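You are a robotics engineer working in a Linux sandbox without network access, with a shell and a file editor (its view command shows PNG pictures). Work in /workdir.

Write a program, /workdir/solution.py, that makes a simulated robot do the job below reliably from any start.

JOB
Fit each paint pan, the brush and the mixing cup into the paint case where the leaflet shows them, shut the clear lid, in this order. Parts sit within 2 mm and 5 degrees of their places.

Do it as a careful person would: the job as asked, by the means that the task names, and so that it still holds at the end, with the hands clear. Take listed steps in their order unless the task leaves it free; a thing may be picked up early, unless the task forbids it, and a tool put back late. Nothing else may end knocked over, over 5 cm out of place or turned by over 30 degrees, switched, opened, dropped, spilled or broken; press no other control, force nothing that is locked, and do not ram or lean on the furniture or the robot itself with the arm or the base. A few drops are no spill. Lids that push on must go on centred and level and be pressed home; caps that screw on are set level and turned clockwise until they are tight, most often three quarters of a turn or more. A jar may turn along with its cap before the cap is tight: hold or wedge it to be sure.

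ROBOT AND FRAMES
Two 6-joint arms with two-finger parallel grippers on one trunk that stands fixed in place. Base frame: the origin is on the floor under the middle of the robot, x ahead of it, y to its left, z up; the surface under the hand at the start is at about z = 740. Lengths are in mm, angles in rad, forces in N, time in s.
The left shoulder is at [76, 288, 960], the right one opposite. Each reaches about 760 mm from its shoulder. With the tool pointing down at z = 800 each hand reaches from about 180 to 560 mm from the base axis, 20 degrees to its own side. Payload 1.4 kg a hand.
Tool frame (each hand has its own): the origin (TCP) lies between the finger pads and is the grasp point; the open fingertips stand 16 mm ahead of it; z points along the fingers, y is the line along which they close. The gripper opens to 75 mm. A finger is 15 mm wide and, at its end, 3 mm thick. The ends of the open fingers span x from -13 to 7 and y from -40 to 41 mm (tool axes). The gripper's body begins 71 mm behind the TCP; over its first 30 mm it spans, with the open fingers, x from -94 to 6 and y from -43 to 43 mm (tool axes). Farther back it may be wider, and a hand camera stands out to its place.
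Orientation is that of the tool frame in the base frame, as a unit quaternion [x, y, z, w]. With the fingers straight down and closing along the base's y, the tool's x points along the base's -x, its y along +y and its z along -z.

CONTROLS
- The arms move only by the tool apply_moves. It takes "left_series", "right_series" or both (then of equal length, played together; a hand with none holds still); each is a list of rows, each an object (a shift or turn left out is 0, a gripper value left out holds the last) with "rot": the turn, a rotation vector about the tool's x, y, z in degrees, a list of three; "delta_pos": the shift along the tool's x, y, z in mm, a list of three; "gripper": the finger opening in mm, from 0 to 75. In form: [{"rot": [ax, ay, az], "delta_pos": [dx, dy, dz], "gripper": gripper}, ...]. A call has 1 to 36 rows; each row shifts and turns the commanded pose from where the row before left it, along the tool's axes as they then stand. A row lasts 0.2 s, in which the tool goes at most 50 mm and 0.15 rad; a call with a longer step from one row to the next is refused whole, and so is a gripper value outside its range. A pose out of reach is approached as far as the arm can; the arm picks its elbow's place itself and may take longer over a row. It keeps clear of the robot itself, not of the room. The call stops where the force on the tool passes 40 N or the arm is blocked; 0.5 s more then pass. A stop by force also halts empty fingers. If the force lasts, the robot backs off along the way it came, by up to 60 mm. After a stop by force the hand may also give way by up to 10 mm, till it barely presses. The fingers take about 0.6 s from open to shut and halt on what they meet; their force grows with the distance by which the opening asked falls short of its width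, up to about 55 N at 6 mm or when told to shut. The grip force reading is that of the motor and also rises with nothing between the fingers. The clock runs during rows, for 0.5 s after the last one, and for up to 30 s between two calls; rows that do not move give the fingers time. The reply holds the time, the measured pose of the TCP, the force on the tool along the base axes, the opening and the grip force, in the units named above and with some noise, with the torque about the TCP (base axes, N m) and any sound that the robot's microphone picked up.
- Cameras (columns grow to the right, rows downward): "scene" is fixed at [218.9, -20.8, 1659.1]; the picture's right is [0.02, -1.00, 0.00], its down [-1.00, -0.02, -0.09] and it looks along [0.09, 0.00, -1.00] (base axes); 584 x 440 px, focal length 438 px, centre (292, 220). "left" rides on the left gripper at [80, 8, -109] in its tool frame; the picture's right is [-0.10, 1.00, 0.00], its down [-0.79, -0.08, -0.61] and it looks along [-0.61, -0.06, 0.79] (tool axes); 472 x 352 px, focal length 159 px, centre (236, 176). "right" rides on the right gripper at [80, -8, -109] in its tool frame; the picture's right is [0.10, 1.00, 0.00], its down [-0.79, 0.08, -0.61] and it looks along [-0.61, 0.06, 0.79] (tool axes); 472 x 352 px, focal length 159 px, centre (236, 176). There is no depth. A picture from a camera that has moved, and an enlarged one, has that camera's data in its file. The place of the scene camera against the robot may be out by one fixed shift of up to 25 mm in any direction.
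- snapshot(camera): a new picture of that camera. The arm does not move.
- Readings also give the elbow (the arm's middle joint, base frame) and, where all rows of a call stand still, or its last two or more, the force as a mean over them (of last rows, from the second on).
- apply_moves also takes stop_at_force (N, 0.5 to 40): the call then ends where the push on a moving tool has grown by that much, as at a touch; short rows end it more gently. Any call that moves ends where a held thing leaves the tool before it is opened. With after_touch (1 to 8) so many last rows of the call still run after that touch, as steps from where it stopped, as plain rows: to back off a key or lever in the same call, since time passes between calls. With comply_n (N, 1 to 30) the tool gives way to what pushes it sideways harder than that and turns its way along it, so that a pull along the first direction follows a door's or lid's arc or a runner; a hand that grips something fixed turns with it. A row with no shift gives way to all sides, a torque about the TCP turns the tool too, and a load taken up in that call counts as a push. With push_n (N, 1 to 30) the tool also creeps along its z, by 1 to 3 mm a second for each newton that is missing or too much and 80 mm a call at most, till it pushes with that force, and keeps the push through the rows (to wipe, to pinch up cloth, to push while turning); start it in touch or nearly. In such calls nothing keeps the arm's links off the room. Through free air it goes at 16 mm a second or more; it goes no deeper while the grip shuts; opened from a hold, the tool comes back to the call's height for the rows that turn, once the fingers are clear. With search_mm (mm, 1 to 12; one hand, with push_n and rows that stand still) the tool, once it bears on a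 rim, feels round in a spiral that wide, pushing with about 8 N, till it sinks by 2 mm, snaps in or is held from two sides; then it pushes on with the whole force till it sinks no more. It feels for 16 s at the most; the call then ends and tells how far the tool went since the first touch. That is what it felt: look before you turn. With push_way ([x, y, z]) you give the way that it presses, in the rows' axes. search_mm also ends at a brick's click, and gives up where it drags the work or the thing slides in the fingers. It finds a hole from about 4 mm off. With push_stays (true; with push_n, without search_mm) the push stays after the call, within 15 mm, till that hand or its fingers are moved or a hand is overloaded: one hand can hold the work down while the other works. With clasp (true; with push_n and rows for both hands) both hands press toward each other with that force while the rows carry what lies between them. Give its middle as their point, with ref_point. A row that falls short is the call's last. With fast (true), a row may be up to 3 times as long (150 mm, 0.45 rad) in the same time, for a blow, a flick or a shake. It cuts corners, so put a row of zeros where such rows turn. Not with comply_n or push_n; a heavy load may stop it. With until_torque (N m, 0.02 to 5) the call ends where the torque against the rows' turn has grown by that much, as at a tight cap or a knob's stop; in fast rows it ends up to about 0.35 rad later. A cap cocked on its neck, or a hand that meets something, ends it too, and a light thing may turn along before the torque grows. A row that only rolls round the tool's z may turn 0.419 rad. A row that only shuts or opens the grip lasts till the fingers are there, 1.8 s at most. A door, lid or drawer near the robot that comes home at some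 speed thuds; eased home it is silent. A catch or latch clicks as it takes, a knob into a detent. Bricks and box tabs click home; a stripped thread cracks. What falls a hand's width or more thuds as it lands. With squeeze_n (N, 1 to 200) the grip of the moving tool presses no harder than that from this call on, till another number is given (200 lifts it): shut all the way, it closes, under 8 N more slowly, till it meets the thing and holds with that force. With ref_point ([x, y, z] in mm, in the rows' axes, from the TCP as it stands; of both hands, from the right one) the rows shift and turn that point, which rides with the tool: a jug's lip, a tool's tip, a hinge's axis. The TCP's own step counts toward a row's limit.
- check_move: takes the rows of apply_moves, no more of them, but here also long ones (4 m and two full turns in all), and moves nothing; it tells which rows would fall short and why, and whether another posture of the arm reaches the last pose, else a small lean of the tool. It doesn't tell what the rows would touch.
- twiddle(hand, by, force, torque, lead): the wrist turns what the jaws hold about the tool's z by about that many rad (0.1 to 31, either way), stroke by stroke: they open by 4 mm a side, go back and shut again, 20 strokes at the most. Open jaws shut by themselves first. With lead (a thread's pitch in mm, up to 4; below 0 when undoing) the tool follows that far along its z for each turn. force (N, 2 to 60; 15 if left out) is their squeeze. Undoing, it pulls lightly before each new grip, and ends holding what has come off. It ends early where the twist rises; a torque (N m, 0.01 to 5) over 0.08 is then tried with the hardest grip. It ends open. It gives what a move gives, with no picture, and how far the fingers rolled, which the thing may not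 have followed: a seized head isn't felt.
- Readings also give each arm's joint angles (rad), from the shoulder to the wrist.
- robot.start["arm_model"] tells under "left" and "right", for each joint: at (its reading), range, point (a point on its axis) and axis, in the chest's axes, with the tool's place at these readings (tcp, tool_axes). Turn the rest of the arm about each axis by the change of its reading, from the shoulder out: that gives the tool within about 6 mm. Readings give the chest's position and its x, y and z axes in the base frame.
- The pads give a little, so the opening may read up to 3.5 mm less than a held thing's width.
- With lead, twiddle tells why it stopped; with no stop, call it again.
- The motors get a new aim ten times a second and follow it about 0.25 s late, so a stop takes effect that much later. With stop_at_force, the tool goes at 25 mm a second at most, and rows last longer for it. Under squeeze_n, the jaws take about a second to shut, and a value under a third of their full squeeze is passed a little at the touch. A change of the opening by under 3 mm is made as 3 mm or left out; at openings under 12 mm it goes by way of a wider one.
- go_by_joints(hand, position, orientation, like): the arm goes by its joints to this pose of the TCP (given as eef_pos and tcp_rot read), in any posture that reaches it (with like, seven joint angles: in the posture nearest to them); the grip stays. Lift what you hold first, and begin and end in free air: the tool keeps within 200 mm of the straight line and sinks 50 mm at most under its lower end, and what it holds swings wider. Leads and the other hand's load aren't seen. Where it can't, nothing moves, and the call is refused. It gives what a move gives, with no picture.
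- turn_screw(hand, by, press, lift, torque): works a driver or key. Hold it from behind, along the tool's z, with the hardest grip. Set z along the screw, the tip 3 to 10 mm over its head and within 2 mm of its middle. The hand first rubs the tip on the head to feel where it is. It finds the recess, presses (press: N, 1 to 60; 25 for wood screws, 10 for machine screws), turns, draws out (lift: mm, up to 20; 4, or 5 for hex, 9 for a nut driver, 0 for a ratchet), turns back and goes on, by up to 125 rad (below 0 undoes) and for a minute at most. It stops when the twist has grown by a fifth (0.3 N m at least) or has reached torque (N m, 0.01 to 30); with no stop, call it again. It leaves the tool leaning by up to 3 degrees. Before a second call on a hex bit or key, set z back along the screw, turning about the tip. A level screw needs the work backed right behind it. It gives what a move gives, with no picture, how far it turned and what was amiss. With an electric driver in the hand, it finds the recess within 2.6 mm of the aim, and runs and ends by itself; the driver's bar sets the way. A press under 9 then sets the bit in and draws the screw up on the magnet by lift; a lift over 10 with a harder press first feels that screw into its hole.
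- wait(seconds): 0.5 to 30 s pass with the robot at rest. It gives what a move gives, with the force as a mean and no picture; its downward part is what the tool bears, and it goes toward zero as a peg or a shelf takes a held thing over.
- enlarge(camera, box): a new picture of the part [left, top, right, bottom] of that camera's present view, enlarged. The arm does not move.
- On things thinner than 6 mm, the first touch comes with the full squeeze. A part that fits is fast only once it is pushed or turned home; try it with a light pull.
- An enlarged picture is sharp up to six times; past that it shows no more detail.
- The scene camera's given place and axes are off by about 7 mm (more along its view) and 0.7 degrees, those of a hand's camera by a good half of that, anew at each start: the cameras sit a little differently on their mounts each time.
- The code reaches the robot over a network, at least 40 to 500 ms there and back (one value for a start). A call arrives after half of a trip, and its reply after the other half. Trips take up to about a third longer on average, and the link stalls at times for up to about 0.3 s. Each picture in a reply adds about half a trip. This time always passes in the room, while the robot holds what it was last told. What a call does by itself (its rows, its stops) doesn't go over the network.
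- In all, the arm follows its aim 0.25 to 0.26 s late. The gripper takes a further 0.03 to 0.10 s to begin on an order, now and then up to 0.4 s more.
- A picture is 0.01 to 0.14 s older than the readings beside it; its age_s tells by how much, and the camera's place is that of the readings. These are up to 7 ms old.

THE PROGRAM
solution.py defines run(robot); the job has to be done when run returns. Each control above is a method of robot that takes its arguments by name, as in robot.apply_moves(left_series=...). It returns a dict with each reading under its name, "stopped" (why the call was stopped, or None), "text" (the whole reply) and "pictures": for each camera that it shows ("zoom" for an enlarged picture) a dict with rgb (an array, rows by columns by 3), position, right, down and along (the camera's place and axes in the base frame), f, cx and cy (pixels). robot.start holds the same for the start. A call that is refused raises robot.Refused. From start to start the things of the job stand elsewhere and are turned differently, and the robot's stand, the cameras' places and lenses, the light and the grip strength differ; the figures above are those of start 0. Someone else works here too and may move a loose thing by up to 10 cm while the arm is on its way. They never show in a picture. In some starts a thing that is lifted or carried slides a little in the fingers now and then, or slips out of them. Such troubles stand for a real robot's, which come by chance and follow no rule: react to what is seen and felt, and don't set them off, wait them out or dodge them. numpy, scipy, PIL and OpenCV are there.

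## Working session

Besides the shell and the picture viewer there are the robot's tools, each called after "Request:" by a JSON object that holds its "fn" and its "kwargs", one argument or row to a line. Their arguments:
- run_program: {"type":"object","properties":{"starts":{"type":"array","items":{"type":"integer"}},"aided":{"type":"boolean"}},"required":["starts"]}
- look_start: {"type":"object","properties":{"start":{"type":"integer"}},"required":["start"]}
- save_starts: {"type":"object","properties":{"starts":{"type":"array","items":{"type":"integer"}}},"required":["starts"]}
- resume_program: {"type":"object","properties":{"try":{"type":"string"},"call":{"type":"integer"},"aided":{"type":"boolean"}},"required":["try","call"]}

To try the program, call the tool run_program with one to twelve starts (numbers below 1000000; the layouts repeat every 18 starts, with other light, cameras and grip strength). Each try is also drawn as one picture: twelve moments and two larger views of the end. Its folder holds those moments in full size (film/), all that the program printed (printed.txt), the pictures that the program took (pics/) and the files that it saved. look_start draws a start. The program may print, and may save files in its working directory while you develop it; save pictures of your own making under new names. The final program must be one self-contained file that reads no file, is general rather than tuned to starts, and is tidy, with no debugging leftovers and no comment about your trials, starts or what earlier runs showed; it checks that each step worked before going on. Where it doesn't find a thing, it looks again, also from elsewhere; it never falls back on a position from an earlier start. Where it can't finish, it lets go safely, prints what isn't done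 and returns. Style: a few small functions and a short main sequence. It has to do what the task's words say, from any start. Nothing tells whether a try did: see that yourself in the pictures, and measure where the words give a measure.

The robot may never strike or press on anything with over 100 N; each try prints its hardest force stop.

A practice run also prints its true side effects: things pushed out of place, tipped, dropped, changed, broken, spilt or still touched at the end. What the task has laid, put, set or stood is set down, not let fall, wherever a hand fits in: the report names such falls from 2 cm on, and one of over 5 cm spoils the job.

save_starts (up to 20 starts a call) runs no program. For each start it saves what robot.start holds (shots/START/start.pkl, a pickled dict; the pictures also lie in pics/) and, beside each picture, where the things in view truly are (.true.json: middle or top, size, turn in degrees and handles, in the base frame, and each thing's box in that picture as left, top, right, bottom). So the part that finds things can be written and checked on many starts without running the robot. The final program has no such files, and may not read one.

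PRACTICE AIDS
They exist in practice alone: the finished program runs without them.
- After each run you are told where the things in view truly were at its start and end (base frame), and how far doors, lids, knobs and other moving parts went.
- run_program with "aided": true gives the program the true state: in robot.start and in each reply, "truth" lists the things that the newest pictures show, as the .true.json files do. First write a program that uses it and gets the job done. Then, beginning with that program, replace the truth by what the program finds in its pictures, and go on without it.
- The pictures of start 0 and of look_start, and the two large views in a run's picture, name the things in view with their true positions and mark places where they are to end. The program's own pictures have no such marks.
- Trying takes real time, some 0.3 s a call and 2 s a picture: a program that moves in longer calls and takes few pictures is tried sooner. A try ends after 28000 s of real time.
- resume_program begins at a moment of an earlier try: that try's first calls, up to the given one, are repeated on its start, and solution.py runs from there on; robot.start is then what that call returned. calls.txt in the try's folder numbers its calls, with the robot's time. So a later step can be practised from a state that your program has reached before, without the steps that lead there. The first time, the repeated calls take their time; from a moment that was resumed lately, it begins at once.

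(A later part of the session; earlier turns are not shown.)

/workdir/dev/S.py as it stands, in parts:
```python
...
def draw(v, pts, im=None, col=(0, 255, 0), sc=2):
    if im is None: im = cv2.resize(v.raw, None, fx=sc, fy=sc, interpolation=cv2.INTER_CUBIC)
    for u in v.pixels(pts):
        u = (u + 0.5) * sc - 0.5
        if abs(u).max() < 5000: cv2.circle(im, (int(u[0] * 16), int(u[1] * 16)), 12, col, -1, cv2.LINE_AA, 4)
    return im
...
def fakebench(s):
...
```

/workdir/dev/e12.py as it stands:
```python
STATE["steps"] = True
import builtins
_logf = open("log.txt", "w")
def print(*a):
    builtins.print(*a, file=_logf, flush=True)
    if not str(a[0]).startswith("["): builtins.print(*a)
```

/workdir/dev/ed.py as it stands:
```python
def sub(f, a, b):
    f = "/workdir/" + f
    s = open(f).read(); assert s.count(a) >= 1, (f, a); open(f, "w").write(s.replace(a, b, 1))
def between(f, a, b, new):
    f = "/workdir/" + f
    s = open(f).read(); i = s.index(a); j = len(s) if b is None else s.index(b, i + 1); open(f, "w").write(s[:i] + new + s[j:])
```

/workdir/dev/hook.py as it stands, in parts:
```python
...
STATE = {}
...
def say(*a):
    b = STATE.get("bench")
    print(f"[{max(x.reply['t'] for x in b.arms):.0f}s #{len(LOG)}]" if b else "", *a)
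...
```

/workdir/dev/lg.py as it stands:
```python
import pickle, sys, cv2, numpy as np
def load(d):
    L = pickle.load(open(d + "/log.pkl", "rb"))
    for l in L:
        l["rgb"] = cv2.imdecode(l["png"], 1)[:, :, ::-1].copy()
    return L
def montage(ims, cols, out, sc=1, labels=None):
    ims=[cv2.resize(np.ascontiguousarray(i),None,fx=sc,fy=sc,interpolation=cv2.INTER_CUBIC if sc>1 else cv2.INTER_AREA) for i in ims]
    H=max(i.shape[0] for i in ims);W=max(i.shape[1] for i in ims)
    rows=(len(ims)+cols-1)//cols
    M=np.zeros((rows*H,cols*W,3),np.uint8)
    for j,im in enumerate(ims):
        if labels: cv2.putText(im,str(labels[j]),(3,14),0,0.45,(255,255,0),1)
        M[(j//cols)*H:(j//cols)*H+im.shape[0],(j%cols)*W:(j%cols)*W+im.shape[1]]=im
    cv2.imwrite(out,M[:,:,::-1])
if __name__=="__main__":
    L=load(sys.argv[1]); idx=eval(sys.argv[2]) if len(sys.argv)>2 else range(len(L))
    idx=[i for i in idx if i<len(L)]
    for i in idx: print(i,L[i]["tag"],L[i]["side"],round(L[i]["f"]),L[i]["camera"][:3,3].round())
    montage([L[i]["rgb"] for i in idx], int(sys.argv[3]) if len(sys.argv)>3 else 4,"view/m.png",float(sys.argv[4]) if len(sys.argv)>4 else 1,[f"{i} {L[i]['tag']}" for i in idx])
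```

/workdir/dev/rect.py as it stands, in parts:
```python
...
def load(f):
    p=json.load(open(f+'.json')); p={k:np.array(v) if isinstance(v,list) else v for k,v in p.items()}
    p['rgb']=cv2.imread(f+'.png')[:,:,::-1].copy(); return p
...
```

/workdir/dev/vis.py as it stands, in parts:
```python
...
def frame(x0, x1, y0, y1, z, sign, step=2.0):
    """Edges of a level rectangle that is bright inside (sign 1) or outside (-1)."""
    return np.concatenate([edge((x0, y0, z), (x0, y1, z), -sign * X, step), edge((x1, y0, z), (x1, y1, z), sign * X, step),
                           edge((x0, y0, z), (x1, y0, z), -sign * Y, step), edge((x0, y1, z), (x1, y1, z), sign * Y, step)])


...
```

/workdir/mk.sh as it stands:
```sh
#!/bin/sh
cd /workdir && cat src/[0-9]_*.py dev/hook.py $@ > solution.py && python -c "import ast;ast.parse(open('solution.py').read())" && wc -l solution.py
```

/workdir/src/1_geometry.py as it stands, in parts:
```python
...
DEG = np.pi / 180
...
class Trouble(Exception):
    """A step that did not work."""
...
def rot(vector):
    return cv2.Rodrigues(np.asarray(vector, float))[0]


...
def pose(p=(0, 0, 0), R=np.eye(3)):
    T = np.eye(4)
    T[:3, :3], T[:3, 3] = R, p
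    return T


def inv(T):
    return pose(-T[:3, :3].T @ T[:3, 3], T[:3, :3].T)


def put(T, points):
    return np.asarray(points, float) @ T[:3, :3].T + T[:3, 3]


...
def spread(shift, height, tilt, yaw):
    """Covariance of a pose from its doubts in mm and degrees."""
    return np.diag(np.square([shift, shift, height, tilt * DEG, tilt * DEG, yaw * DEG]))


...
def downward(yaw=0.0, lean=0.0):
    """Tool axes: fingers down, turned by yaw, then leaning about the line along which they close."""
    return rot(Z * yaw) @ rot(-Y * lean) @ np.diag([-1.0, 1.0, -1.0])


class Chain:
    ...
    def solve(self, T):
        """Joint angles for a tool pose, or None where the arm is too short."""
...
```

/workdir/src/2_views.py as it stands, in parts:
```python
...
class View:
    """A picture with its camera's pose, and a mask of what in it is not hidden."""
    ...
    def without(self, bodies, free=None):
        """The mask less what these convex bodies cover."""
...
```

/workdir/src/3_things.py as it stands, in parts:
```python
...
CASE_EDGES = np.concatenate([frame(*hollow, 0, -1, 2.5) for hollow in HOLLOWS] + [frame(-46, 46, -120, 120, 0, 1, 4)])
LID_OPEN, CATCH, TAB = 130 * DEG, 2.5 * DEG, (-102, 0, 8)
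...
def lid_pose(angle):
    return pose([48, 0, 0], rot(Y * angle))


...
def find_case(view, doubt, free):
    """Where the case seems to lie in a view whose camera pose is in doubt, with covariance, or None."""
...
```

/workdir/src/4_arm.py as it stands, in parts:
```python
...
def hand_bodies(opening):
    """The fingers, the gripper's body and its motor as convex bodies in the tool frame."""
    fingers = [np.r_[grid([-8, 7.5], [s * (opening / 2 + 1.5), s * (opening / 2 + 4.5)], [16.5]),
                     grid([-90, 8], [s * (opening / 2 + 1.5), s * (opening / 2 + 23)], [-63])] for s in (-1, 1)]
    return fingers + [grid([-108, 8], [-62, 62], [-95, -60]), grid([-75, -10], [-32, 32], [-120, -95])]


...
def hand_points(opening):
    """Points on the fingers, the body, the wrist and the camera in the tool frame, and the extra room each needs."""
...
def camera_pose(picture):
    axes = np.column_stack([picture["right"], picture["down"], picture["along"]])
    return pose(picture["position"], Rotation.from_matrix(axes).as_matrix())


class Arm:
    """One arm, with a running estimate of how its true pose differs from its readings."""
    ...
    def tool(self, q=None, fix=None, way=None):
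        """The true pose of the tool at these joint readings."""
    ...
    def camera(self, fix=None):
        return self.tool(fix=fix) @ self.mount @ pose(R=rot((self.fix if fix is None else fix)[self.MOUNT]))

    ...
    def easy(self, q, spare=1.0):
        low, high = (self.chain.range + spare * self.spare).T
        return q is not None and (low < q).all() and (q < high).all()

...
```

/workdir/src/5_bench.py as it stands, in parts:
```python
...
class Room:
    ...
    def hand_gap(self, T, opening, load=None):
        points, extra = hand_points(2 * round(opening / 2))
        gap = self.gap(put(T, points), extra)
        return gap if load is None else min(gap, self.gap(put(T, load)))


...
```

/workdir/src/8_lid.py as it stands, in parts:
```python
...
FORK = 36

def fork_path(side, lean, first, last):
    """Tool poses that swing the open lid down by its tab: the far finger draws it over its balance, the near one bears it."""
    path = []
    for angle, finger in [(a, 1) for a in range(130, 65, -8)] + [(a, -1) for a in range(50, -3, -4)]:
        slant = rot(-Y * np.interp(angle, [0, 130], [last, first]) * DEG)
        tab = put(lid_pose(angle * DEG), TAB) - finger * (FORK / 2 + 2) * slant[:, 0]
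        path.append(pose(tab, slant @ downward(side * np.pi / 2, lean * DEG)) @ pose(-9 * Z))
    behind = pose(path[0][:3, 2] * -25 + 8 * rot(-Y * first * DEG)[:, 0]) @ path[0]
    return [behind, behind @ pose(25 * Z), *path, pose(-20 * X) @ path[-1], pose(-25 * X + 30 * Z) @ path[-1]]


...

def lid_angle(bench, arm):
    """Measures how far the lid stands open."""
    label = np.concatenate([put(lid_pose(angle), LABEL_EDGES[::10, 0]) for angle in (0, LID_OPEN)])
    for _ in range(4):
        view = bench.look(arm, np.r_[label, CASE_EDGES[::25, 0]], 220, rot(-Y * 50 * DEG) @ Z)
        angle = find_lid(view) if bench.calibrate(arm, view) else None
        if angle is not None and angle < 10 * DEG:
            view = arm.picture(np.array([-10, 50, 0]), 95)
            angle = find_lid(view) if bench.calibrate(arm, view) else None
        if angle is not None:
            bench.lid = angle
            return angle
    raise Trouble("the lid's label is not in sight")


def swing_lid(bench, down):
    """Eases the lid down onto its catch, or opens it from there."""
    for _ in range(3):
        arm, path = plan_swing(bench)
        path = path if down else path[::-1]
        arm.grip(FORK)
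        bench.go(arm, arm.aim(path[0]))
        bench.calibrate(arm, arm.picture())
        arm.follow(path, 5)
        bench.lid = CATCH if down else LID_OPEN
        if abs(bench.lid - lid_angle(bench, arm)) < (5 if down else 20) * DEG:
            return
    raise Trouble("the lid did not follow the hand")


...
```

```bash
cd /workdir && sed -n 60,82p runs/029_start59/log.txt | cut -c1-200; cat > dev/t59.py <<'E'
exec(open("/workdir/dev/S.py").read())
S=pickle.load(open("runs/029_start59/sends.pkl","rb"))
for s in S:
    if 595<s["t"]<680:
        print(round(s["t"],1), s["side"], s["tag"], "want", s["want"][:3,3].round(), "z", s["want"][:3,2].round(2), "y", s["want"][:3,1].round(2), "got", s["got"][:3,3].round(), s["W"].round(1))
E
python dev/t59.py; ls dev; grep -l resume dev/*.py
```

```text
[405s #47] MOVE purple right w24 o40 lean 30 tip 7.5 [130. -81. -16.] -> [-120. -120.  -16.] 0
[426s #49]    sight_loose purple [129.4 -80.6 -16.5] yaw -56.9 tilt [-0.1  0. ] | guess [129.7 -80.6 -16. ] sh 1.00 op 40.3 
[431s #49]        lower want [122.7 -85.    8.3] got [122.2 -86.1   9.6] F [0.9, 0.1, 3.3]
[432s #50]    sight_loose purple [130.5 -80.1 -15.4] yaw -57.0 tilt [-0.5  0.2] | guess [129.4 -80.6 -16.5] sh 0.96 op 40.3 
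[438s #50]   route 2 [array([  -8., -213.,   45.]), array([-120., -128.,   45.])] 3.5s
[465s #51] MOVE green left w36 o52 lean 30 tip 7.5 [102.  23. -16.] -> [-90.  60. -16.] -90
[484s #53]    sight_loose green [101.3  19.3 -16.1] yaw -9.4 tilt [ 0.4 -0.2] | guess [102.3  22.6 -16. ] sh 1.00 op 51.1 
[489s #53]        lower want [93.5 20.6  8.7] got [95.5 20.2 10. ] F [1.7, -0.7, 3.7]
[490s #54]    sight_loose green [102.2  18.  -14.9] yaw -9.5 tilt [-0.1  0. ] | guess [101.4  19.2 -16.1] sh 1.00 op 51.1 
[496s #54]   route 3 [array([-21., 278.,  45.]), array([-107.,  124.,   45.]), array([-90.,  68.,  45.])] 1.7s
[519s #55]   route 2 [array([67., 52., 52.]), array([94., 24., 45.])] 0.4s
Trying again: another part lies in the way.
[544s #56] MOVE green right w24 o40 lean 42 tip 7.5 [105.  22. -16.] -> [-180.    0.  -16.] 0
[563s #58]    sight_loose green [104.4  24.  -16.2] yaw -8.2 tilt [-0. -0.] | guess [105.3  22.1 -16. ] sh 1.00 op 40.0 
[568s #58]        lower want [102.9  13.4   7.9] got [103.2  13.4   8.4] F [-0.8, -1.2, 2.5]
[570s #59]    sight_loose green [105.   25.  -15.1] yaw -8.2 tilt [-0.4 -0.1] | guess [104.4  24.  -16.2] sh 1.00 op 40.0 
[576s #59]   route 3 [array([118.,  17.,  44.]), array([15., 19., 53.]), array([-180.,  -11.,   44.])] 7.2s
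[654s #62]   cal right False [-0. -0. -0.  0.  0.  0.]
[662s #63]   cal right False [ 0. -0. -0.  0.  0.  0.]
[670s #64]   cal right False [-0.  0.  0.  0.  0.  0.]
[678s #65]   cal right False [ 0. -0. -0.  0.  0.  0.]
Trying again: the lid's label is not in sight.
[678s #65] MOVE green left w36 o52 lean 0 tip 7.5 [-178.    2.  -16.] -> [20. 14. -6.] -90
596.5 right hover/go/drive want [-180.  -10.   44.] z [ 0.    0.67 -0.74] y [-1.  0. -0.] got [-178.  -11.   46.] [ 4.2  2.1 -2.1  0.   0.1  0. ]
601.1 right carry/set_down/lower want [-180.  -12.    5.] z [ 0.    0.67 -0.74] y [-1.  0. -0.] got [-178.  -10.    8.] [ 0.  -2.9  6.6 -0.1  0.   0. ]
608.6 right set_down/release/follow want [-179.  -11.   43.] z [ 0.    0.67 -0.74] y [-1.  0.  0.] got [-176.   -9.   46.] [-0.5 -1.3 -4.6  0.1 -0.   0.1]
619.8 right swing_lid/go/drive want [-73.  -2.  56.] z [ 0.75  0.21 -0.63] y [-0.64  0.   -0.77] got [-72.  -2.  53.] [-1.5 -5.7  2.9  0.   0.1  0. ]
639.4 right clear_lid_way/swing_lid/follow want [90. -7. 92.] z [ 0.57  0.21 -0.79] y [-0.81 -0.   -0.59] got [ 96. -11.  93.] [ 8.5  5.1 -1.6 -0.  -0.1 -0. ]
654.1 right look/go/drive want [-47. -15. 128.] z [ 0.71 -0.04 -0.7 ] y [0.13 0.99 0.08] got [-49. -20. 124.] [ 5.2  4.6 -0.3 -0.   0.1  0.1]
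662.1 right look/go/drive want [-89. -31.  84.] z [ 0.43 -0.14 -0.89] y [0.72 0.65 0.25] got [-91. -31.  79.] [ 0.1  0.3  2.2 -0.1 -0.1  0. ]
669.6 right look/go/drive want [-17.  70. 109.] z [ 0.57  0.04 -0.82] y [0.04 1.   0.07] got [-16.  71. 109.] [-7.  -8.8 -0.6  0.1 -0.1 -0. ]
677.9 right look/go/drive want [-77. -10. 104.] z [ 0.39 -0.47 -0.8 ] y [ 0.76  0.65 -0.01] got [-77. -10. 100.] [ 0.4 -2.1  1.3  0.1  0.1  0. ]
S.py
base.py
brief.sh
cal1.pkl
case_views.pkl
e1.py
e10.py
e11.py
e12.py
e2.py
e3.py
e4.py
e5.py
e6.py
e7.py
e8.py
e9.py
ed.py
hook.py
kin.py
lg.py
mont.py
odd.sh
rect.py
sum.sh
t59.py
t_block.py
t_block2.py
t_cal.py
t_case.py
t_close.py
t_col.py
t_cup.py
t_cupv.py
t_drift.py
t_exam.py
t_far.py
t_find.py
t_fing.py
t_g.py
t_h.py
t_held.py
t_k.py
t_kin.py
t_lag.py
t_leaf.py
t_lf2.py
t_lf3.py
t_lid.py
t_pan.py
t_plan.py
t_r2.py
t_r3.py
t_range.py
t_reach.py
t_regrip.py
t_rel.py
t_rest.py
t_seatcol.py
t_spot.py
t_spot2.py
t_tab.py
tile.py
v.py
vis.py
x1.py
```

```bash
cd /workdir && cat > dev/probe.py <<'E'
import numpy as np
def run(robot):
    r = robot.enlarge(camera="scene", box=[192, 60, 392, 210])
    robot.snapshot(camera="right")
    robot.snapshot(camera="left")
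    for t in r.get("truth") or []:
        if "case" in t["name"] or "lid" in t["name"] or "brush" in t["name"]: print(t)
    print(r["text"][:900])
E
cp dev/probe.py solution.py
```

```text
(no output)
```

Request:
{"fn": "resume_program", "kwargs": {
  "try": "029_start59",
  "call": 208,
  "aided": true
}}

```text
start 59: the program ran to its end; ended at 639 s after 3 calls; force stops 0; side effects: paint lid is still touched; picture: runs/030_start59/film.png
truly, at the start (base frame, mm): red paint pan middle [338.0, -190.0, 747.0], turned -169.0 degrees; orange paint pan middle [285.0, 299.0, 747.0], turned 119.0 degrees; yellow paint pan middle [461.0, -303.0, 747.0], turned 62.0 degrees; green paint pan middle [566.0, 20.0, 747.0], turned 171.0 degrees; blue paint pan middle [536.0, 287.0, 747.0], turned -50.0 degrees; purple paint pan middle [594.0, -80.0, 747.0], turned -57.0 degrees; brown paint pan middle [343.0, 97.0, 747.0], turned 169.0 degrees; black paint pan middle [379.0, 173.0, 747.0], turned 90.0 degrees; paint brush middle [504.0, 199.0, 746.0], turned 176.0 degrees; mixing cup middle [450.0, -216.0, 748.0], turned 144.0 degrees; clear lid middle [551.0, 0.0, 787.0], turned to 130.0 degrees (shut 0.0, open 130.0); paint case middle [465.0, 0.0, 749.0], turned -90.0 degrees; leaflet middle [734.0, 0.0, 873.0], turned -90.0 degrees
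truly, at the end (base frame, mm): red paint pan middle [485.0, 98.0, 758.0], turned -90.0 degrees; orange paint pan middle [485.0, 71.0, 758.0], turned 90.0 degrees; yellow paint pan middle [485.0, 42.0, 758.0], turned -90.0 degrees; green paint pan middle [287.0, -1.0, 747.0], turned -180.0 degrees; blue paint pan middle [536.0, 287.0, 747.0], turned -50.0 degrees; purple paint pan middle [345.0, -123.0, 747.0], turned 0.0 degrees; brown paint pan middle [343.0, 97.0, 747.0], turned 169.0 degrees; black paint pan middle [379.0, 173.0, 747.0], turned 90.0 degrees; paint brush middle [504.0, 199.0, 746.0], turned 176.0 degrees; mixing cup middle [450.0, -216.0, 748.0], turned 144.0 degrees; clear lid middle [552.0, 1.0, 785.0], turned to 130.0 degrees (shut 0.0, open 130.0); leaflet middle [734.0, 0.0, 873.0], turned -90.0 degrees; paint case middle [465.0, 1.0, 752.0], turned -90.0 degrees
truly, parts that move: clear lid turns from 0 (shut) to 130 (open) degrees: 130 at the start, 2.5 to 130 on the way, 130 at the end
{'name': 'paint brush', 'centre': [504.0, 199.0, 746.0], 'size': [158.0, 12.0, 12.0], 'yaw': 176.0, 'tilt': 0, 'foot_top_z': [740.0, 752.0]}
{'name': 'clear lid', 'centre': [552.0, 1.0, 785.0], 'moves': 'turns', 'axis': [0.0, 1.0, 0.0], 'pivot': [513.0, 1.0, 756.0], 'now': 130.0, 'shut_open': [0.0, 130.0]}
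{'name': 'paint case', 'centre': [465.0, 1.0, 752.0], 'size': [240.0, 92.0, 19.0], 'yaw': -90.0, 'tilt': 3, 'foot_top_z': [740.0, 764.0]}
2.92 times; it has an f, cx and cy of its own
```

View /workdir/runs/030_start59/film.png

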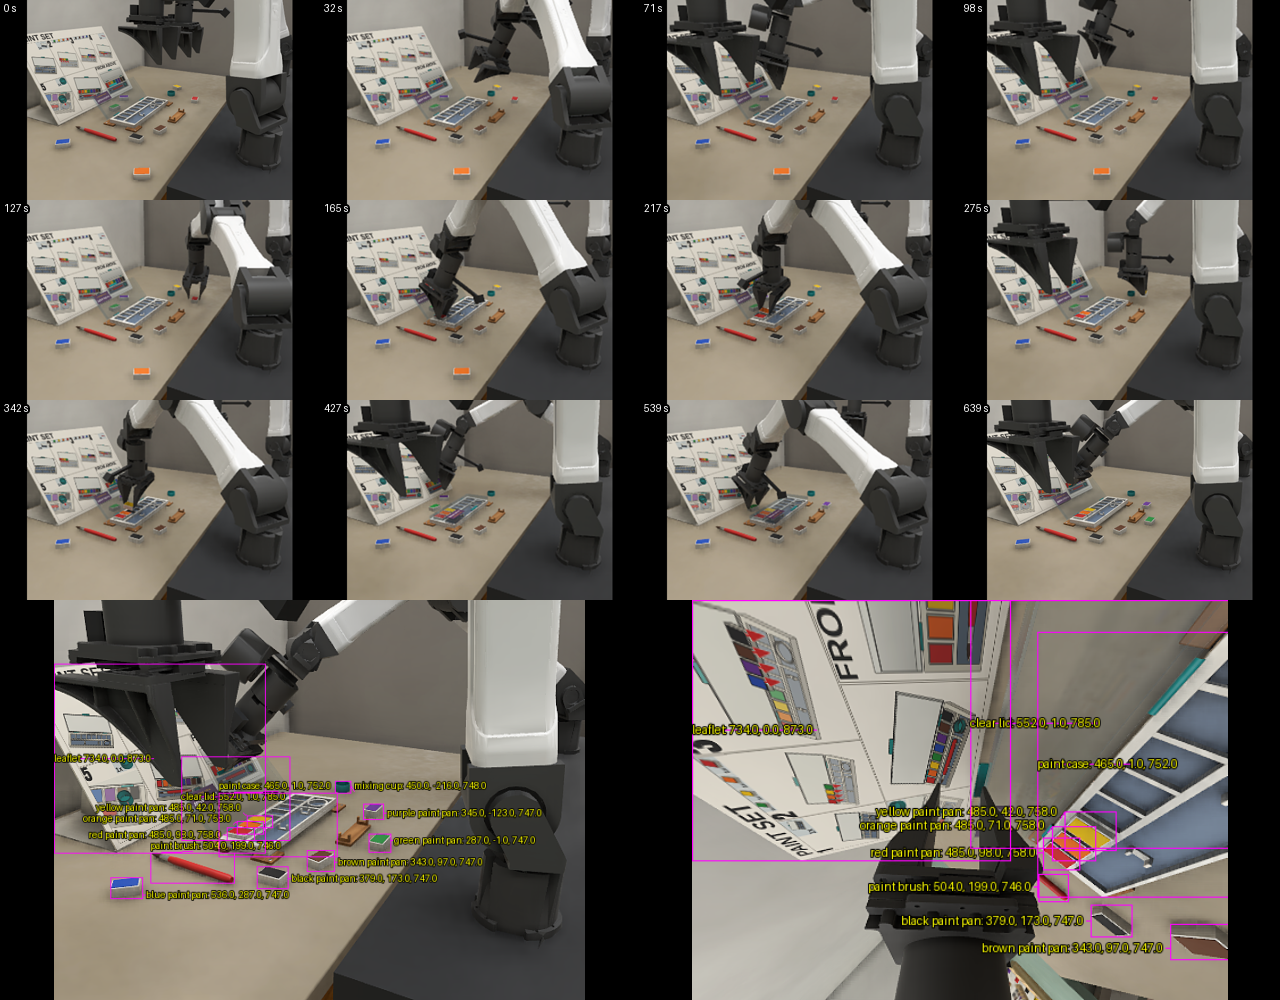

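Request:
{"fn": "resume_program", "kwargs": {
  "try": "029_start59",
  "call": 209,
  "aided": true
}}

```text
start 59: the program ran to its end; ended at 641 s after 3 calls; force stops 0; side effects: paint lid is still touched; picture: runs/031_start59/film.png
truly, at the start (base frame, mm): red paint pan middle [338.0, -190.0, 747.0], turned -169.0 degrees; orange paint pan middle [285.0, 299.0, 747.0], turned 119.0 degrees; yellow paint pan middle [461.0, -303.0, 747.0], turned 62.0 degrees; green paint pan middle [566.0, 20.0, 747.0], turned 171.0 degrees; blue paint pan middle [536.0, 287.0, 747.0], turned -50.0 degrees; purple paint pan middle [594.0, -80.0, 747.0], turned -57.0 degrees; brown paint pan middle [343.0, 97.0, 747.0], turned 169.0 degrees; black paint pan middle [379.0, 173.0, 747.0], turned 90.0 degrees; paint brush middle [504.0, 199.0, 746.0], turned 176.0 degrees; mixing cup middle [450.0, -216.0, 748.0], turned 144.0 degrees; clear lid middle [551.0, 0.0, 787.0], turned to 130.0 degrees (shut 0.0, open 130.0); paint case middle [465.0, 0.0, 749.0], turned -90.0 degrees; leaflet middle [734.0, 0.0, 873.0], turned -90.0 degrees
truly, at the end (base frame, mm): red paint pan middle [476.0, 100.0, 759.0], turned -99.0 degrees; orange paint pan middle [472.0, 72.0, 759.0], turned 81.0 degrees; yellow paint pan middle [468.0, 45.0, 759.0], turned -99.0 degrees; green paint pan middle [287.0, -1.0, 747.0], turned -180.0 degrees; blue paint pan middle [536.0, 287.0, 747.0], turned -50.0 degrees; purple paint pan middle [345.0, -123.0, 747.0], turned 0.0 degrees; brown paint pan middle [343.0, 97.0, 747.0], turned 169.0 degrees; black paint pan middle [379.0, 173.0, 747.0], turned 90.0 degrees; paint brush middle [504.0, 199.0, 746.0],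 turned 176.0 degrees; mixing cup middle [450.0, -216.0, 748.0], turned 144.0 degrees; clear lid middle [529.0, -7.0, 783.0], turned to 130.0 degrees (shut 0.0, open 130.0); paint case middle [441.0, 6.0, 754.0], turned -99.0 degrees; leaflet middle [734.0, 0.0, 873.0], turned -90.0 degrees
truly, parts that move: clear lid turns from 0 (shut) to 130 (open) degrees: 130 at the start, 130 to 130 on the way, 130 at the end
{'name': 'paint brush', 'centre': [504.0, 199.0, 746.0], 'size': [158.0, 12.0, 12.0], 'yaw': 176.0, 'tilt': 0, 'foot_top_z': [740.0, 752.0]}
{'name': 'clear lid', 'centre': [529.0, -7.0, 783.0], 'moves': 'turns', 'axis': [0.15, 0.99, 0.0], 'pivot': [488.0, -1.0, 756.0], 'now': 130.0, 'shut_open': [0.0, 130.0]}
{'name': 'paint case', 'centre': [441.0, 6.0, 754.0], 'size': [240.0, 92.0, 19.0], 'yaw': -99.0, 'tilt': 6, 'foot_top_z': [740.0, 768.0]}
2.92 times; it has an f, cx and cy of its own
```

```bash
cd /workdir && ls runs/030_start59/pics; cat > dev/t_fork.py <<'E'
exec(open("/workdir/dev/S.py").read())
import glob
for f in sorted(glob.glob("runs/02[4-9]_*/sends.pkl")):
    S=pickle.load(open(f,"rb"))
    for i,s in enumerate(S):
        if s["tag"].endswith("swing_lid/follow"):
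            p=S[i-1]; up=s["want"][0,3]>0
            hi,lo=(s,p) if up else (p,s)
            z=hi["want"][:3,2]; zl=lo["want"][:3,2]
            print(f[5:16], round(s["t"]), s["side"][0], "UP  " if up else "down", "first", round(np.degrees(np.arctan2(z[0],-z[2]))), "last", round(np.degrees(np.arctan2(zl[0],-zl[2]))), "lean", round(np.degrees(np.arcsin(z[1]))), "miss", (inv(hi["want"])@hi["got"])[:3,3].round(1))
E
python dev/t_fork.py
```

```text
253_zoom.json
253_zoom.png
254_right.json
254_right.png
255_left.json
255_left.png
024_start19 339 r down first 24 last 36 lean 0 miss [0.3 1.  0.2]
024_start19 445 r UP   first 24 last 36 lean 0 miss [1.8 2.5 4.2]
024_start19 931 r down first 24 last 36 lean 0 miss [-1.2  1.3 -2.1]
024_start21 963 l down first 24 last 50 lean 0 miss [-2.3 -5.  -0.5]
024_start23 487 l down first 36 last 50 lean 0 miss [-0.7  2.8 -1.7]
024_start23 644 r UP   first 36 last 50 lean 0 miss [ -3.9 -16.4  -4.8]
024_start23 1171 r down first 36 last 50 lean 0 miss [-2.8 -6.9 -1.8]
024_start24 1301 l down first 36 last 50 lean 0 miss [-1.7 -0.8 -1.1]
025_start25 897 l down first 24 last 50 lean 0 miss [-0.7 -4.1  0.7]
025_start27 978 l down first 36 last 50 lean 0 miss [-1.3 -3.5  0.4]
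025_start29 596 r down first 24 last 36 lean 0 miss [-2.9  0.  -1.7]
025_start29 694 r UP   first 24 last 36 lean 0 miss [3.6 2.9 5. ]
025_start29 1102 r down first 24 last 36 lean 0 miss [2.6 0.3 1.9]
025_start30 939 l down first 24 last 50 lean 0 miss [-0.2 -5.4  1.4]
026_start31 188 l down first 36 last 36 lean 0 miss [-0.1  1.  -0.1]
026_start31 288 l UP   first 36 last 36 lean 0 miss [ 1.1 -2.3  1.7]
026_start31 972 r down first 36 last 36 lean 0 miss [-2.5  1.4 -1.5]
026_start34 895 r down first 36 last 50 lean 0 miss [1.5 0.4 0.3]
027_start32 946 l down first 24 last 36 lean 0 miss [-3.1 -2.9 -0.6]
028_start33 912 l down first 24 last 50 lean 0 miss [-2.7  0.5  0.1]
028_start38 1018 l down first 24 last 36 lean 0 miss [ 0.5 -4.2  0. ]
028_start40 813 r down first 36 last 50 lean 0 miss [-1.5 -0.5 -1.4]
028_start44 938 l down first 24 last 36 lean 0 miss [-0.4 -3.7  3.7]
028_start46 739 l down first 36 last 50 lean 0 miss [-3.6 -3.1 -0.2]
028_start46 845 l UP   first 36 last 50 lean 0 miss [ 0.2 17.6 -3.6]
028_start46 961 l down first 36 last 50 lean 0 miss [-1.4 -1.3 -1.3]
028_start50 814 l down first 24 last 36 lean 0 miss [-0.6 -3.8  2. ]
028_start53 1072 l down first 36 last 50 lean -12 miss [ 0.3 -4.5 -2.4]
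029_start36 155 r down first 24 last 36 lean 12 miss [ 0.4 -2.4  0.3]
029_start36 332 l UP   first 24 last 36 lean 0 miss [ 1.5 -1.3  4.9]
029_start36 1098 r down first 24 last 36 lean 12 miss [-0.4 -3.3 -0.8]
029_start55 478 r down first 24 last 36 lean 0 miss [-0.1  3.4 -1.3]
029_start55 608 r UP   first 24 last 36 lean 0 miss [1.1 2.  7. ]
029_start55 1277 r down first 24 last 36 lean 0 miss [ 0.1 -1.9  0.8]
029_start57 991 l down first 24 last 50 lean 0 miss [-1.6 -0.3  0.7]
029_start59 396 l down first 36 last 50 lean 0 miss [ 0.2  0.2 -1.5]
029_start59 639 r UP   first 36 last 50 lean 12 miss [ 4.5 -4.9  1.3]
029_start60 1260 l down first 36 last 50 lean 0 miss [-0.8 -0.1  0.3]
029_start61 947 l down first 24 last 50 lean 0 miss [-2.1 -3.1 -1.4]
029_start63 1068 l down first 36 last 50 lean 0 miss [-2.7 -1.4 -1.2]
029_start65 490 r down first 24 last 36 lean 0 miss [-1.7  2.5  0.4]
029_start65 582 r UP   first 24 last 36 lean 0 miss [0.5 1.1 2.3]
029_start65 962 r down first 24 last 36 lean 0 miss [-1.5  1.3 -0.6]
029_start66 975 l down first 36 last 50 lean 0 miss [-2.7 -0.5 -0.6]
029_start67 238 r down first 36 last 36 lean 0 miss [-5.6  8.9  3.5]
029_start67 309 l UP   first 36 last 36 lean 0 miss [ 1.5 -2.7  3.8]
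029_start67 1140 r down first 36 last 36 lean 0 miss [0.5 5.4 6. ]
029_start70 926 r down first 36 last 50 lean 0 miss [-3.3  2.1 -1. ]
029_start71 1045 l down first 36 last 50 lean -12 miss [ 2.2 -3.4  1.1]
```

```bash
cd /workdir && python - <<'E'
import cv2, glob, numpy as np
rows=[]
for r in ("030","031"):
    z=cv2.imread(glob.glob(f"runs/{r}_start59/pics/*zoom.png")[0]); h=cv2.imread(glob.glob(f"runs/{r}_start59/pics/*right.png")[0])
    h=cv2.resize(h[80:260,130:370],None,fx=3,fy=3,interpolation=cv2.INTER_CUBIC); z=cv2.resize(z,(720,540))
    rows.append(np.hstack([z,h]))
cv2.imwrite("view/m.png",np.vstack(rows))
E
```

```text
(no output)
```

View /workdir/view/m.png

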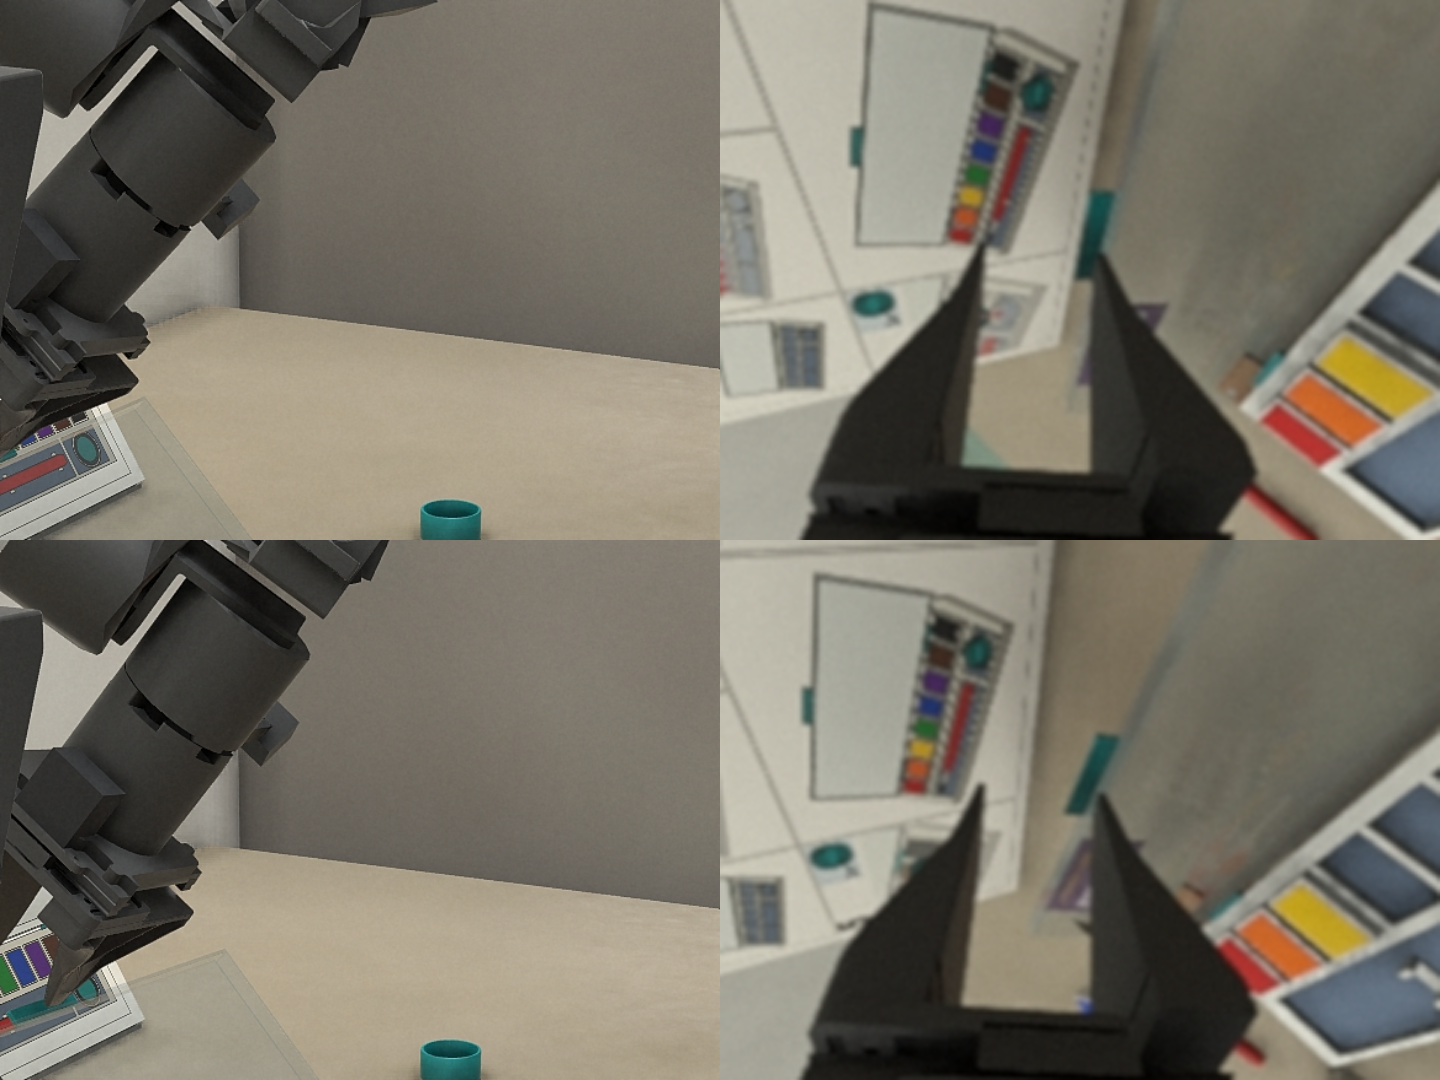

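```bash
cd /workdir && cat > dev/t59b.py <<'E'
exec(open("/workdir/dev/S.py").read())
from PIL import Image
L=load("runs/029_start59"); l=L[60]
print(l["tag"], l["side"], l["origin"], l["fix"].round(3))
st=pickle.load(open("shots/5/start.pkl","rb"))
ims=[]
for r in ("030","031"):
    f=glob.glob(f"runs/{r}_start59/pics/*right.png")[0]; j=json.load(open(f[:-3]+"json")); 
    p=dict(j); p["rgb"]=np.array(Image.open(f).convert("RGB"))
    print({k:v for k,v in j.items()})
E
python dev/t59b.py
```

```text
next_step/clear_lid_way/swing_lid right [462.88   8.98 756.  ] [-3.11  7.62 -0.53 -0.01  0.01 -0.01  0.01 -0.01  0.03  0.04  0.01  0.    0.01  0.03 -0.   -0.   -0.    0.   -0.    0.   -0.   -0.   -0.    0.    0.   -0.  ]
{'position': [537.0, -98.1, 917.4], 'right': [-0.7388, -0.1078, -0.6652], 'down': [-0.5761, 0.6132, 0.5405], 'along': [0.3496, 0.7825, -0.5151], 'f': 158.7, 'cx': 236.0, 'cy': 176.0, 'age_s': 0.037}
{'position': [520.2, -108.2, 924.5], 'right': [-0.7857, -0.1288, -0.6049], 'down': [-0.5324, 0.6388, 0.5555], 'along': [0.3149, 0.7585, -0.5706], 'f': 158.7, 'cx': 236.0, 'cy': 176.0, 'age_s': 0.027}
```

```bash
cd /workdir && cat > dev/t59b.py <<'E'
exec(open("/workdir/dev/S.py").read())
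from PIL import Image
L=load("runs/029_start59"); l=L[60]
ims=[]
path=fork_path(1,12,36,50); print("plan", [ (T[:3,3].round(), T[:3,2].round(2), T[:3,1].round(2)) for T in path[:3]])
for side in (1,-1):
  for lean in (12,-12): T=fork_path(side,lean,36,50)[0]; print(side,lean,T[:3,3].round(),T[:3,2].round(2),T[:3,1].round(2))
mount=l["mount"]@pose(R=rot(l["fix"][17:20]))
for r,true in (("030",pose([0,1,3],rot(Y*3*DEG))),("031",pose([-24,6,5],rot(Z*-9*DEG)@rot(Y*6*DEG)))):
    f=glob.glob(f"runs/{r}_start59/pics/*right.png")[0]; j=json.load(open(f[:-3]+"json")); 
    p=dict(j); p["rgb"]=np.array(Image.open(f).convert("RGB"))
    v=View(p,inv(true)@pose(l["fix"][:3])@pose(-l["origin"])@camera_pose(p)); v.raw=p["rgb"]
    print("read tool",(true@v.camera@inv(mount))[:3,3].round(1))
    free=v.without([put(v.camera@inv(mount),b) for b in hand_bodies(36)])
    c=find_case(v,spread(12,12,4,4),free)
    if c:
        v.camera=inv(c[0])@v.camera
        T=v.camera@inv(mount); print("tool in case",T[:3,3].round(1),T[:3,2].round(2),"in world",(true@T)[:3,3].round(1), (true@T)[:3,2].round(2))
        for s in (-1,1): print(" tip in lid", put(inv(lid_pose(LID_OPEN))@T,[0,s*19.5,16]).round(1))
        P=put(inv(lid_pose(LID_OPEN))@T,hand_points(36)[0]); i=np.argsort(-P[:,2])[:3]; print(P[i].round(), hand_points(36)[0][i])
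    im=draw(v,CASE_EDGES[:,0],col=(255,0,255),sc=1.5)
    im=draw(v,put(lid_pose(LID_OPEN),np.r_[frame(-96,0,-122,122,12,1)[:,0],frame(-104,-96,-20,20,8,1)[:,0]]),im,sc=1.5)
    ims.append(im)
montage(ims,2,"view/m.png",labels=["208","209"])
E
python dev/t59b.py
```

```text
plan [(array([90., -7., 93.]), array([ 0.57,  0.21, -0.79]), array([-0.81,  0.  , -0.59])), (array([105.,  -2.,  73.]), array([ 0.57,  0.21, -0.79]), array([-0.81,  0.  , -0.59])), (array([98., -2., 68.]), array([ 0.57,  0.21, -0.79]), array([-0.81,  0.  , -0.59]))]
1 12 [90. -7. 93.] [ 0.57  0.21 -0.79] [-0.81  0.   -0.59]
1 -12 [90.  7. 93.] [ 0.57 -0.21 -0.79] [-0.81  0.   -0.59]
-1 12 [90.  7. 93.] [ 0.57 -0.21 -0.79] [0.81 0.   0.59]
-1 -12 [90. -7. 93.] [ 0.57  0.21 -0.79] [0.81 0.   0.59]
read tool [120.4  15.   86.3]
read tool [98.6  1.4 85.4]
tool in case [111.6  85.9  99. ] [ 0.63  0.28 -0.73] in world [109.2  71.9  91.8] [ 0.58  0.19 -0.79]
 tip in lid [-133.4   92.7    2.7]
 tip in lid [-95.   87.8  -2.2]
[[-136.   87.    5.]
 [-132.   86.    4.]
 [-135.   93.    3.]] [[  6.5  -21.5   16.  ]
 [  6.5  -18.    16.  ]
 [ -0.25 -21.5   16.  ]]
```

View /workdir/view/m.png

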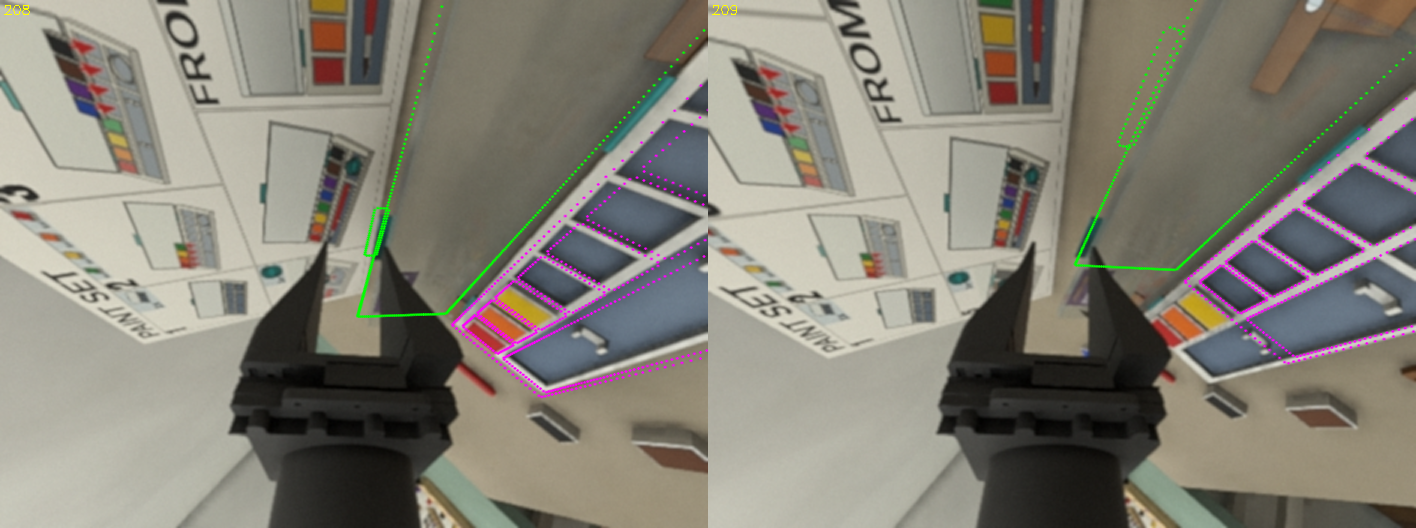

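```bash
cd /workdir && cp -r src /tmp/src_029 && python - <<'E'
exec(open("dev/ed.py").read())
f="src/8_lid.py"
s=open(f).read()
a=s.index("def fork_path"); b=s.index("def lid_angle")
s=s[:a]+'''def fork_path(down, side, lean, first, last):
    """Tool poses that swing the lid by its tab. On the way down the far finger draws it over its balance and the near one
    bears it; on the way up the near one keeps to the tab's arc, so that it never thrusts against the lid's front wall."""
    path = []
    high = [(a, 1) for a in range(130, 65, -8)] if down else [(a, -1) for a in range(114, 53, -4)]
    for angle, finger in high + [(a, -1) for a in range(50, -3, -4)]:
        slant = rot(-Y * np.interp(angle, [0, 130], [last, first]) * DEG)
        tab = put(lid_pose(angle * DEG), TAB) - finger * (FORK / 2 + 2) * slant[:, 0]
        path.append(pose(tab, slant @ downward(side * np.pi / 2, lean * DEG)) @ pose(-9 * Z))
    behind = pose(path[0][:3, 2] * -25 + 8 * rot(-Y * first * DEG)[:, 0]) @ path[0]
    path = [behind, behind @ pose(25 * Z), *path, pose(-20 * X) @ path[-1], pose(-25 * X + 30 * Z) @ path[-1]]
    return path if down else path[::-1]


def plan_swing(bench, down):
    room, plans = bench.room(["lid"]), []
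    for arm, side, lean, first, last in itertools.product(bench.arms, (-1, 1), (0, -12, 12, -24, 24), (0, 12, 24, 36), (36, 50)):
        path = fork_path(down, side, lean, first, last)
        joints = [arm.chain.solve(pose(arm.origin) @ T) for T in path]
        if all(arm.easy(q) for q in joints) and min(room.hand_gap(T, FORK) for T in path) > 0.5:
            plans.append((max(map(arm.strain, joints)) + (first + abs(lean) - last) / 15 + 0.7 * arm.parked, arm, path))
    for _, arm, path in sorted(plans, key=lambda plan: plan[0]):
        if all(arm.joints(T) is not None for T in path):
            return arm, path
    raise Trouble("no way to swing the lid")


'''+s[b:]
s=s.replace('''        arm, path = plan_swing(bench)
        path = path if down else path[::-1]
''','''        arm, path = plan_swing(bench, down)
''')
open(f,"w").write(s)
E
cat > dev/t_sw.py <<'E'
exec(open("/workdir/dev/S.py").read())
for s in range(18):
    b=fakebench(s); out=[]
    for down in (True,False):
        try:
            a,p=plan_swing(b,down); p=p if down else p[::-1]
            z=p[2][:3,2]; zl=p[-1][:3,2]
            out.append(f"{a.side[0]} top {np.degrees(np.arctan2(z[0],-z[2])):.0f} last {np.degrees(np.arctan2(zl[0],-zl[2])):.0f} lean {np.degrees(np.arcsin(z[1])):.0f}")
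        except Trouble as e: out.append(str(e))
    print(s,b.origin,out,flush=True)
E
python dev/t_sw.py; cat dev/e10.py dev/e11.py | head -60
```

```text
0 [415.   0. 756.] ['l top 36 last 36 lean 0', 'l top 36 last 36 lean 0']
1 [415. -50. 756.] ['r top 24 last 36 lean 0', 'r top 25 last 36 lean 0']
2 [415. 100. 756.] ['l top 24 last 36 lean 0', 'l top 25 last 36 lean 0']
3 [465. 100. 756.] ['l top 24 last 50 lean 0', 'l top 27 last 50 lean 0']
4 [465.   0. 756.] ['r top 36 last 50 lean 12', 'r top 38 last 50 lean 12']
5 [465.   0. 756.] ['r top 36 last 50 lean 12', 'r top 38 last 50 lean 12']
6 [515. 100. 756.] ['l top 36 last 50 lean 0', 'l top 38 last 50 lean 0']
7 [465. 100. 756.] ['l top 24 last 50 lean 0', 'l top 27 last 50 lean 0']
8 [415.  50. 756.] ['l top 24 last 36 lean 0', 'l top 25 last 36 lean 0']
9 [465.  50. 756.] ['l top 24 last 50 lean -12', 'l top 27 last 50 lean -12']
10 [465.  50. 756.] ['l top 36 last 50 lean 0', 'l top 38 last 50 lean 0']
11 [415. -50. 756.] ['r top 24 last 36 lean 0', 'r top 25 last 36 lean 0']
12 [465. 100. 756.] ['l top 24 last 50 lean 0', 'l top 27 last 50 lean 0']
13 [415.   0. 756.] ['l top 36 last 36 lean 0', 'l top 36 last 36 lean 0']
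14 [415. 100. 756.] ['l top 24 last 36 lean 0', 'l top 25 last 36 lean 0']
15 [465. 100. 756.] ['l top 24 last 50 lean 0', 'l top 27 last 50 lean 0']
16 [465.   0. 756.] ['r top 36 last 50 lean 0', 'r top 38 last 50 lean 12']
17 [565. 100. 756.] ['l top 36 last 50 lean -12', 'l top 38 last 50 lean -12']
STATE["steps"] = True
FAULTS = {"blue": "high", "yellow": "hover", "orange": "lift", "cup": "hover", "brush": "hover", "black": "high", "purple": "way"}
_release = release
def release(bench, move):
    if FAULTS.get(move.name) == "high" and on_case(move.target):
        say("FAULT", FAULTS.pop(move.name)); move.arm.follow([pose([0, 0, 14]) @ move.arm.tool()], 4); move.arm.lower(pose([2, 0, 8]) @ move.target @ pose(R=rot([0,0,0])) @ inv(move.target) @ tipped(move.grip, move.target, 0, 0, 1) @ inv(bench.held[1]))
    _release(bench, move)
_go = Bench.go
def _g(self, arm, goal):
    how = self.held and FAULTS.get(self.held[0])
    def drop():
        say("FAULT", FAULTS.pop(self.held[0])); arm.grip(arm.opening + 10); arm.grip(0, 20)
    if how == "lift": drop()
    if how == "way": _go(self, arm, arm.line(arm.q, goal)[-8]); drop()
    _go(self, arm, goal)
    if how == "hover" and on_case(arm.tool()): drop()
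Bench.go = _g
def fill_case(bench):
    say({k: v[:2, 3].round().tolist() for k, v in bench.parts.items()}, bench.origin.round())
    raise Trouble("survey only")
```

```bash
cd /workdir && cat > dev/e13.py <<'E'
import re
_follow = Arm.follow
def state(arm):
    r = arm.robot.snapshot(camera="scene"); t = {x["name"]: x for x in r["truth"]}
    c = t.get("paint case", {})
    return f"lid {t.get('clear lid', {}).get('now')} case {c.get('centre')} y{c.get('yaw')} t{c.get('tilt')}"
def sounds(arm): return re.findall(r"[^.\n]*(?:thud|click|sound|heard)[^.\n]*", arm.heard)
def _f(self, poses, pace):
    if len(poses) < 20: return _follow(self, poses, pace)
    up = poses[0][0, 3] < 0
    cuts = [0, 16, 21, 23, 25, 27, 30, len(poses)] if up and STATE.get("cut") else [0, len(poses)]
    for a, b in zip(cuts, cuts[1:]):
        _follow(self, poses[a:b], pace)
        say("up" if up else "down", self.side, (b - 3) * 4 - 2, (inv(poses[b - 1]) @ self.tool())[:3, 3].round(1), state(self), sounds(self))
Arm.follow = _f
def fill_case(bench):
    for k in range(2):
        STATE["cut"] = k == 0
        swing_lid(bench, True); swing_lid(bench, False)
    raise Trouble("lid only")
E
./mk.sh dev/e12.py dev/e13.py
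```

```text
1635 solution.py
```

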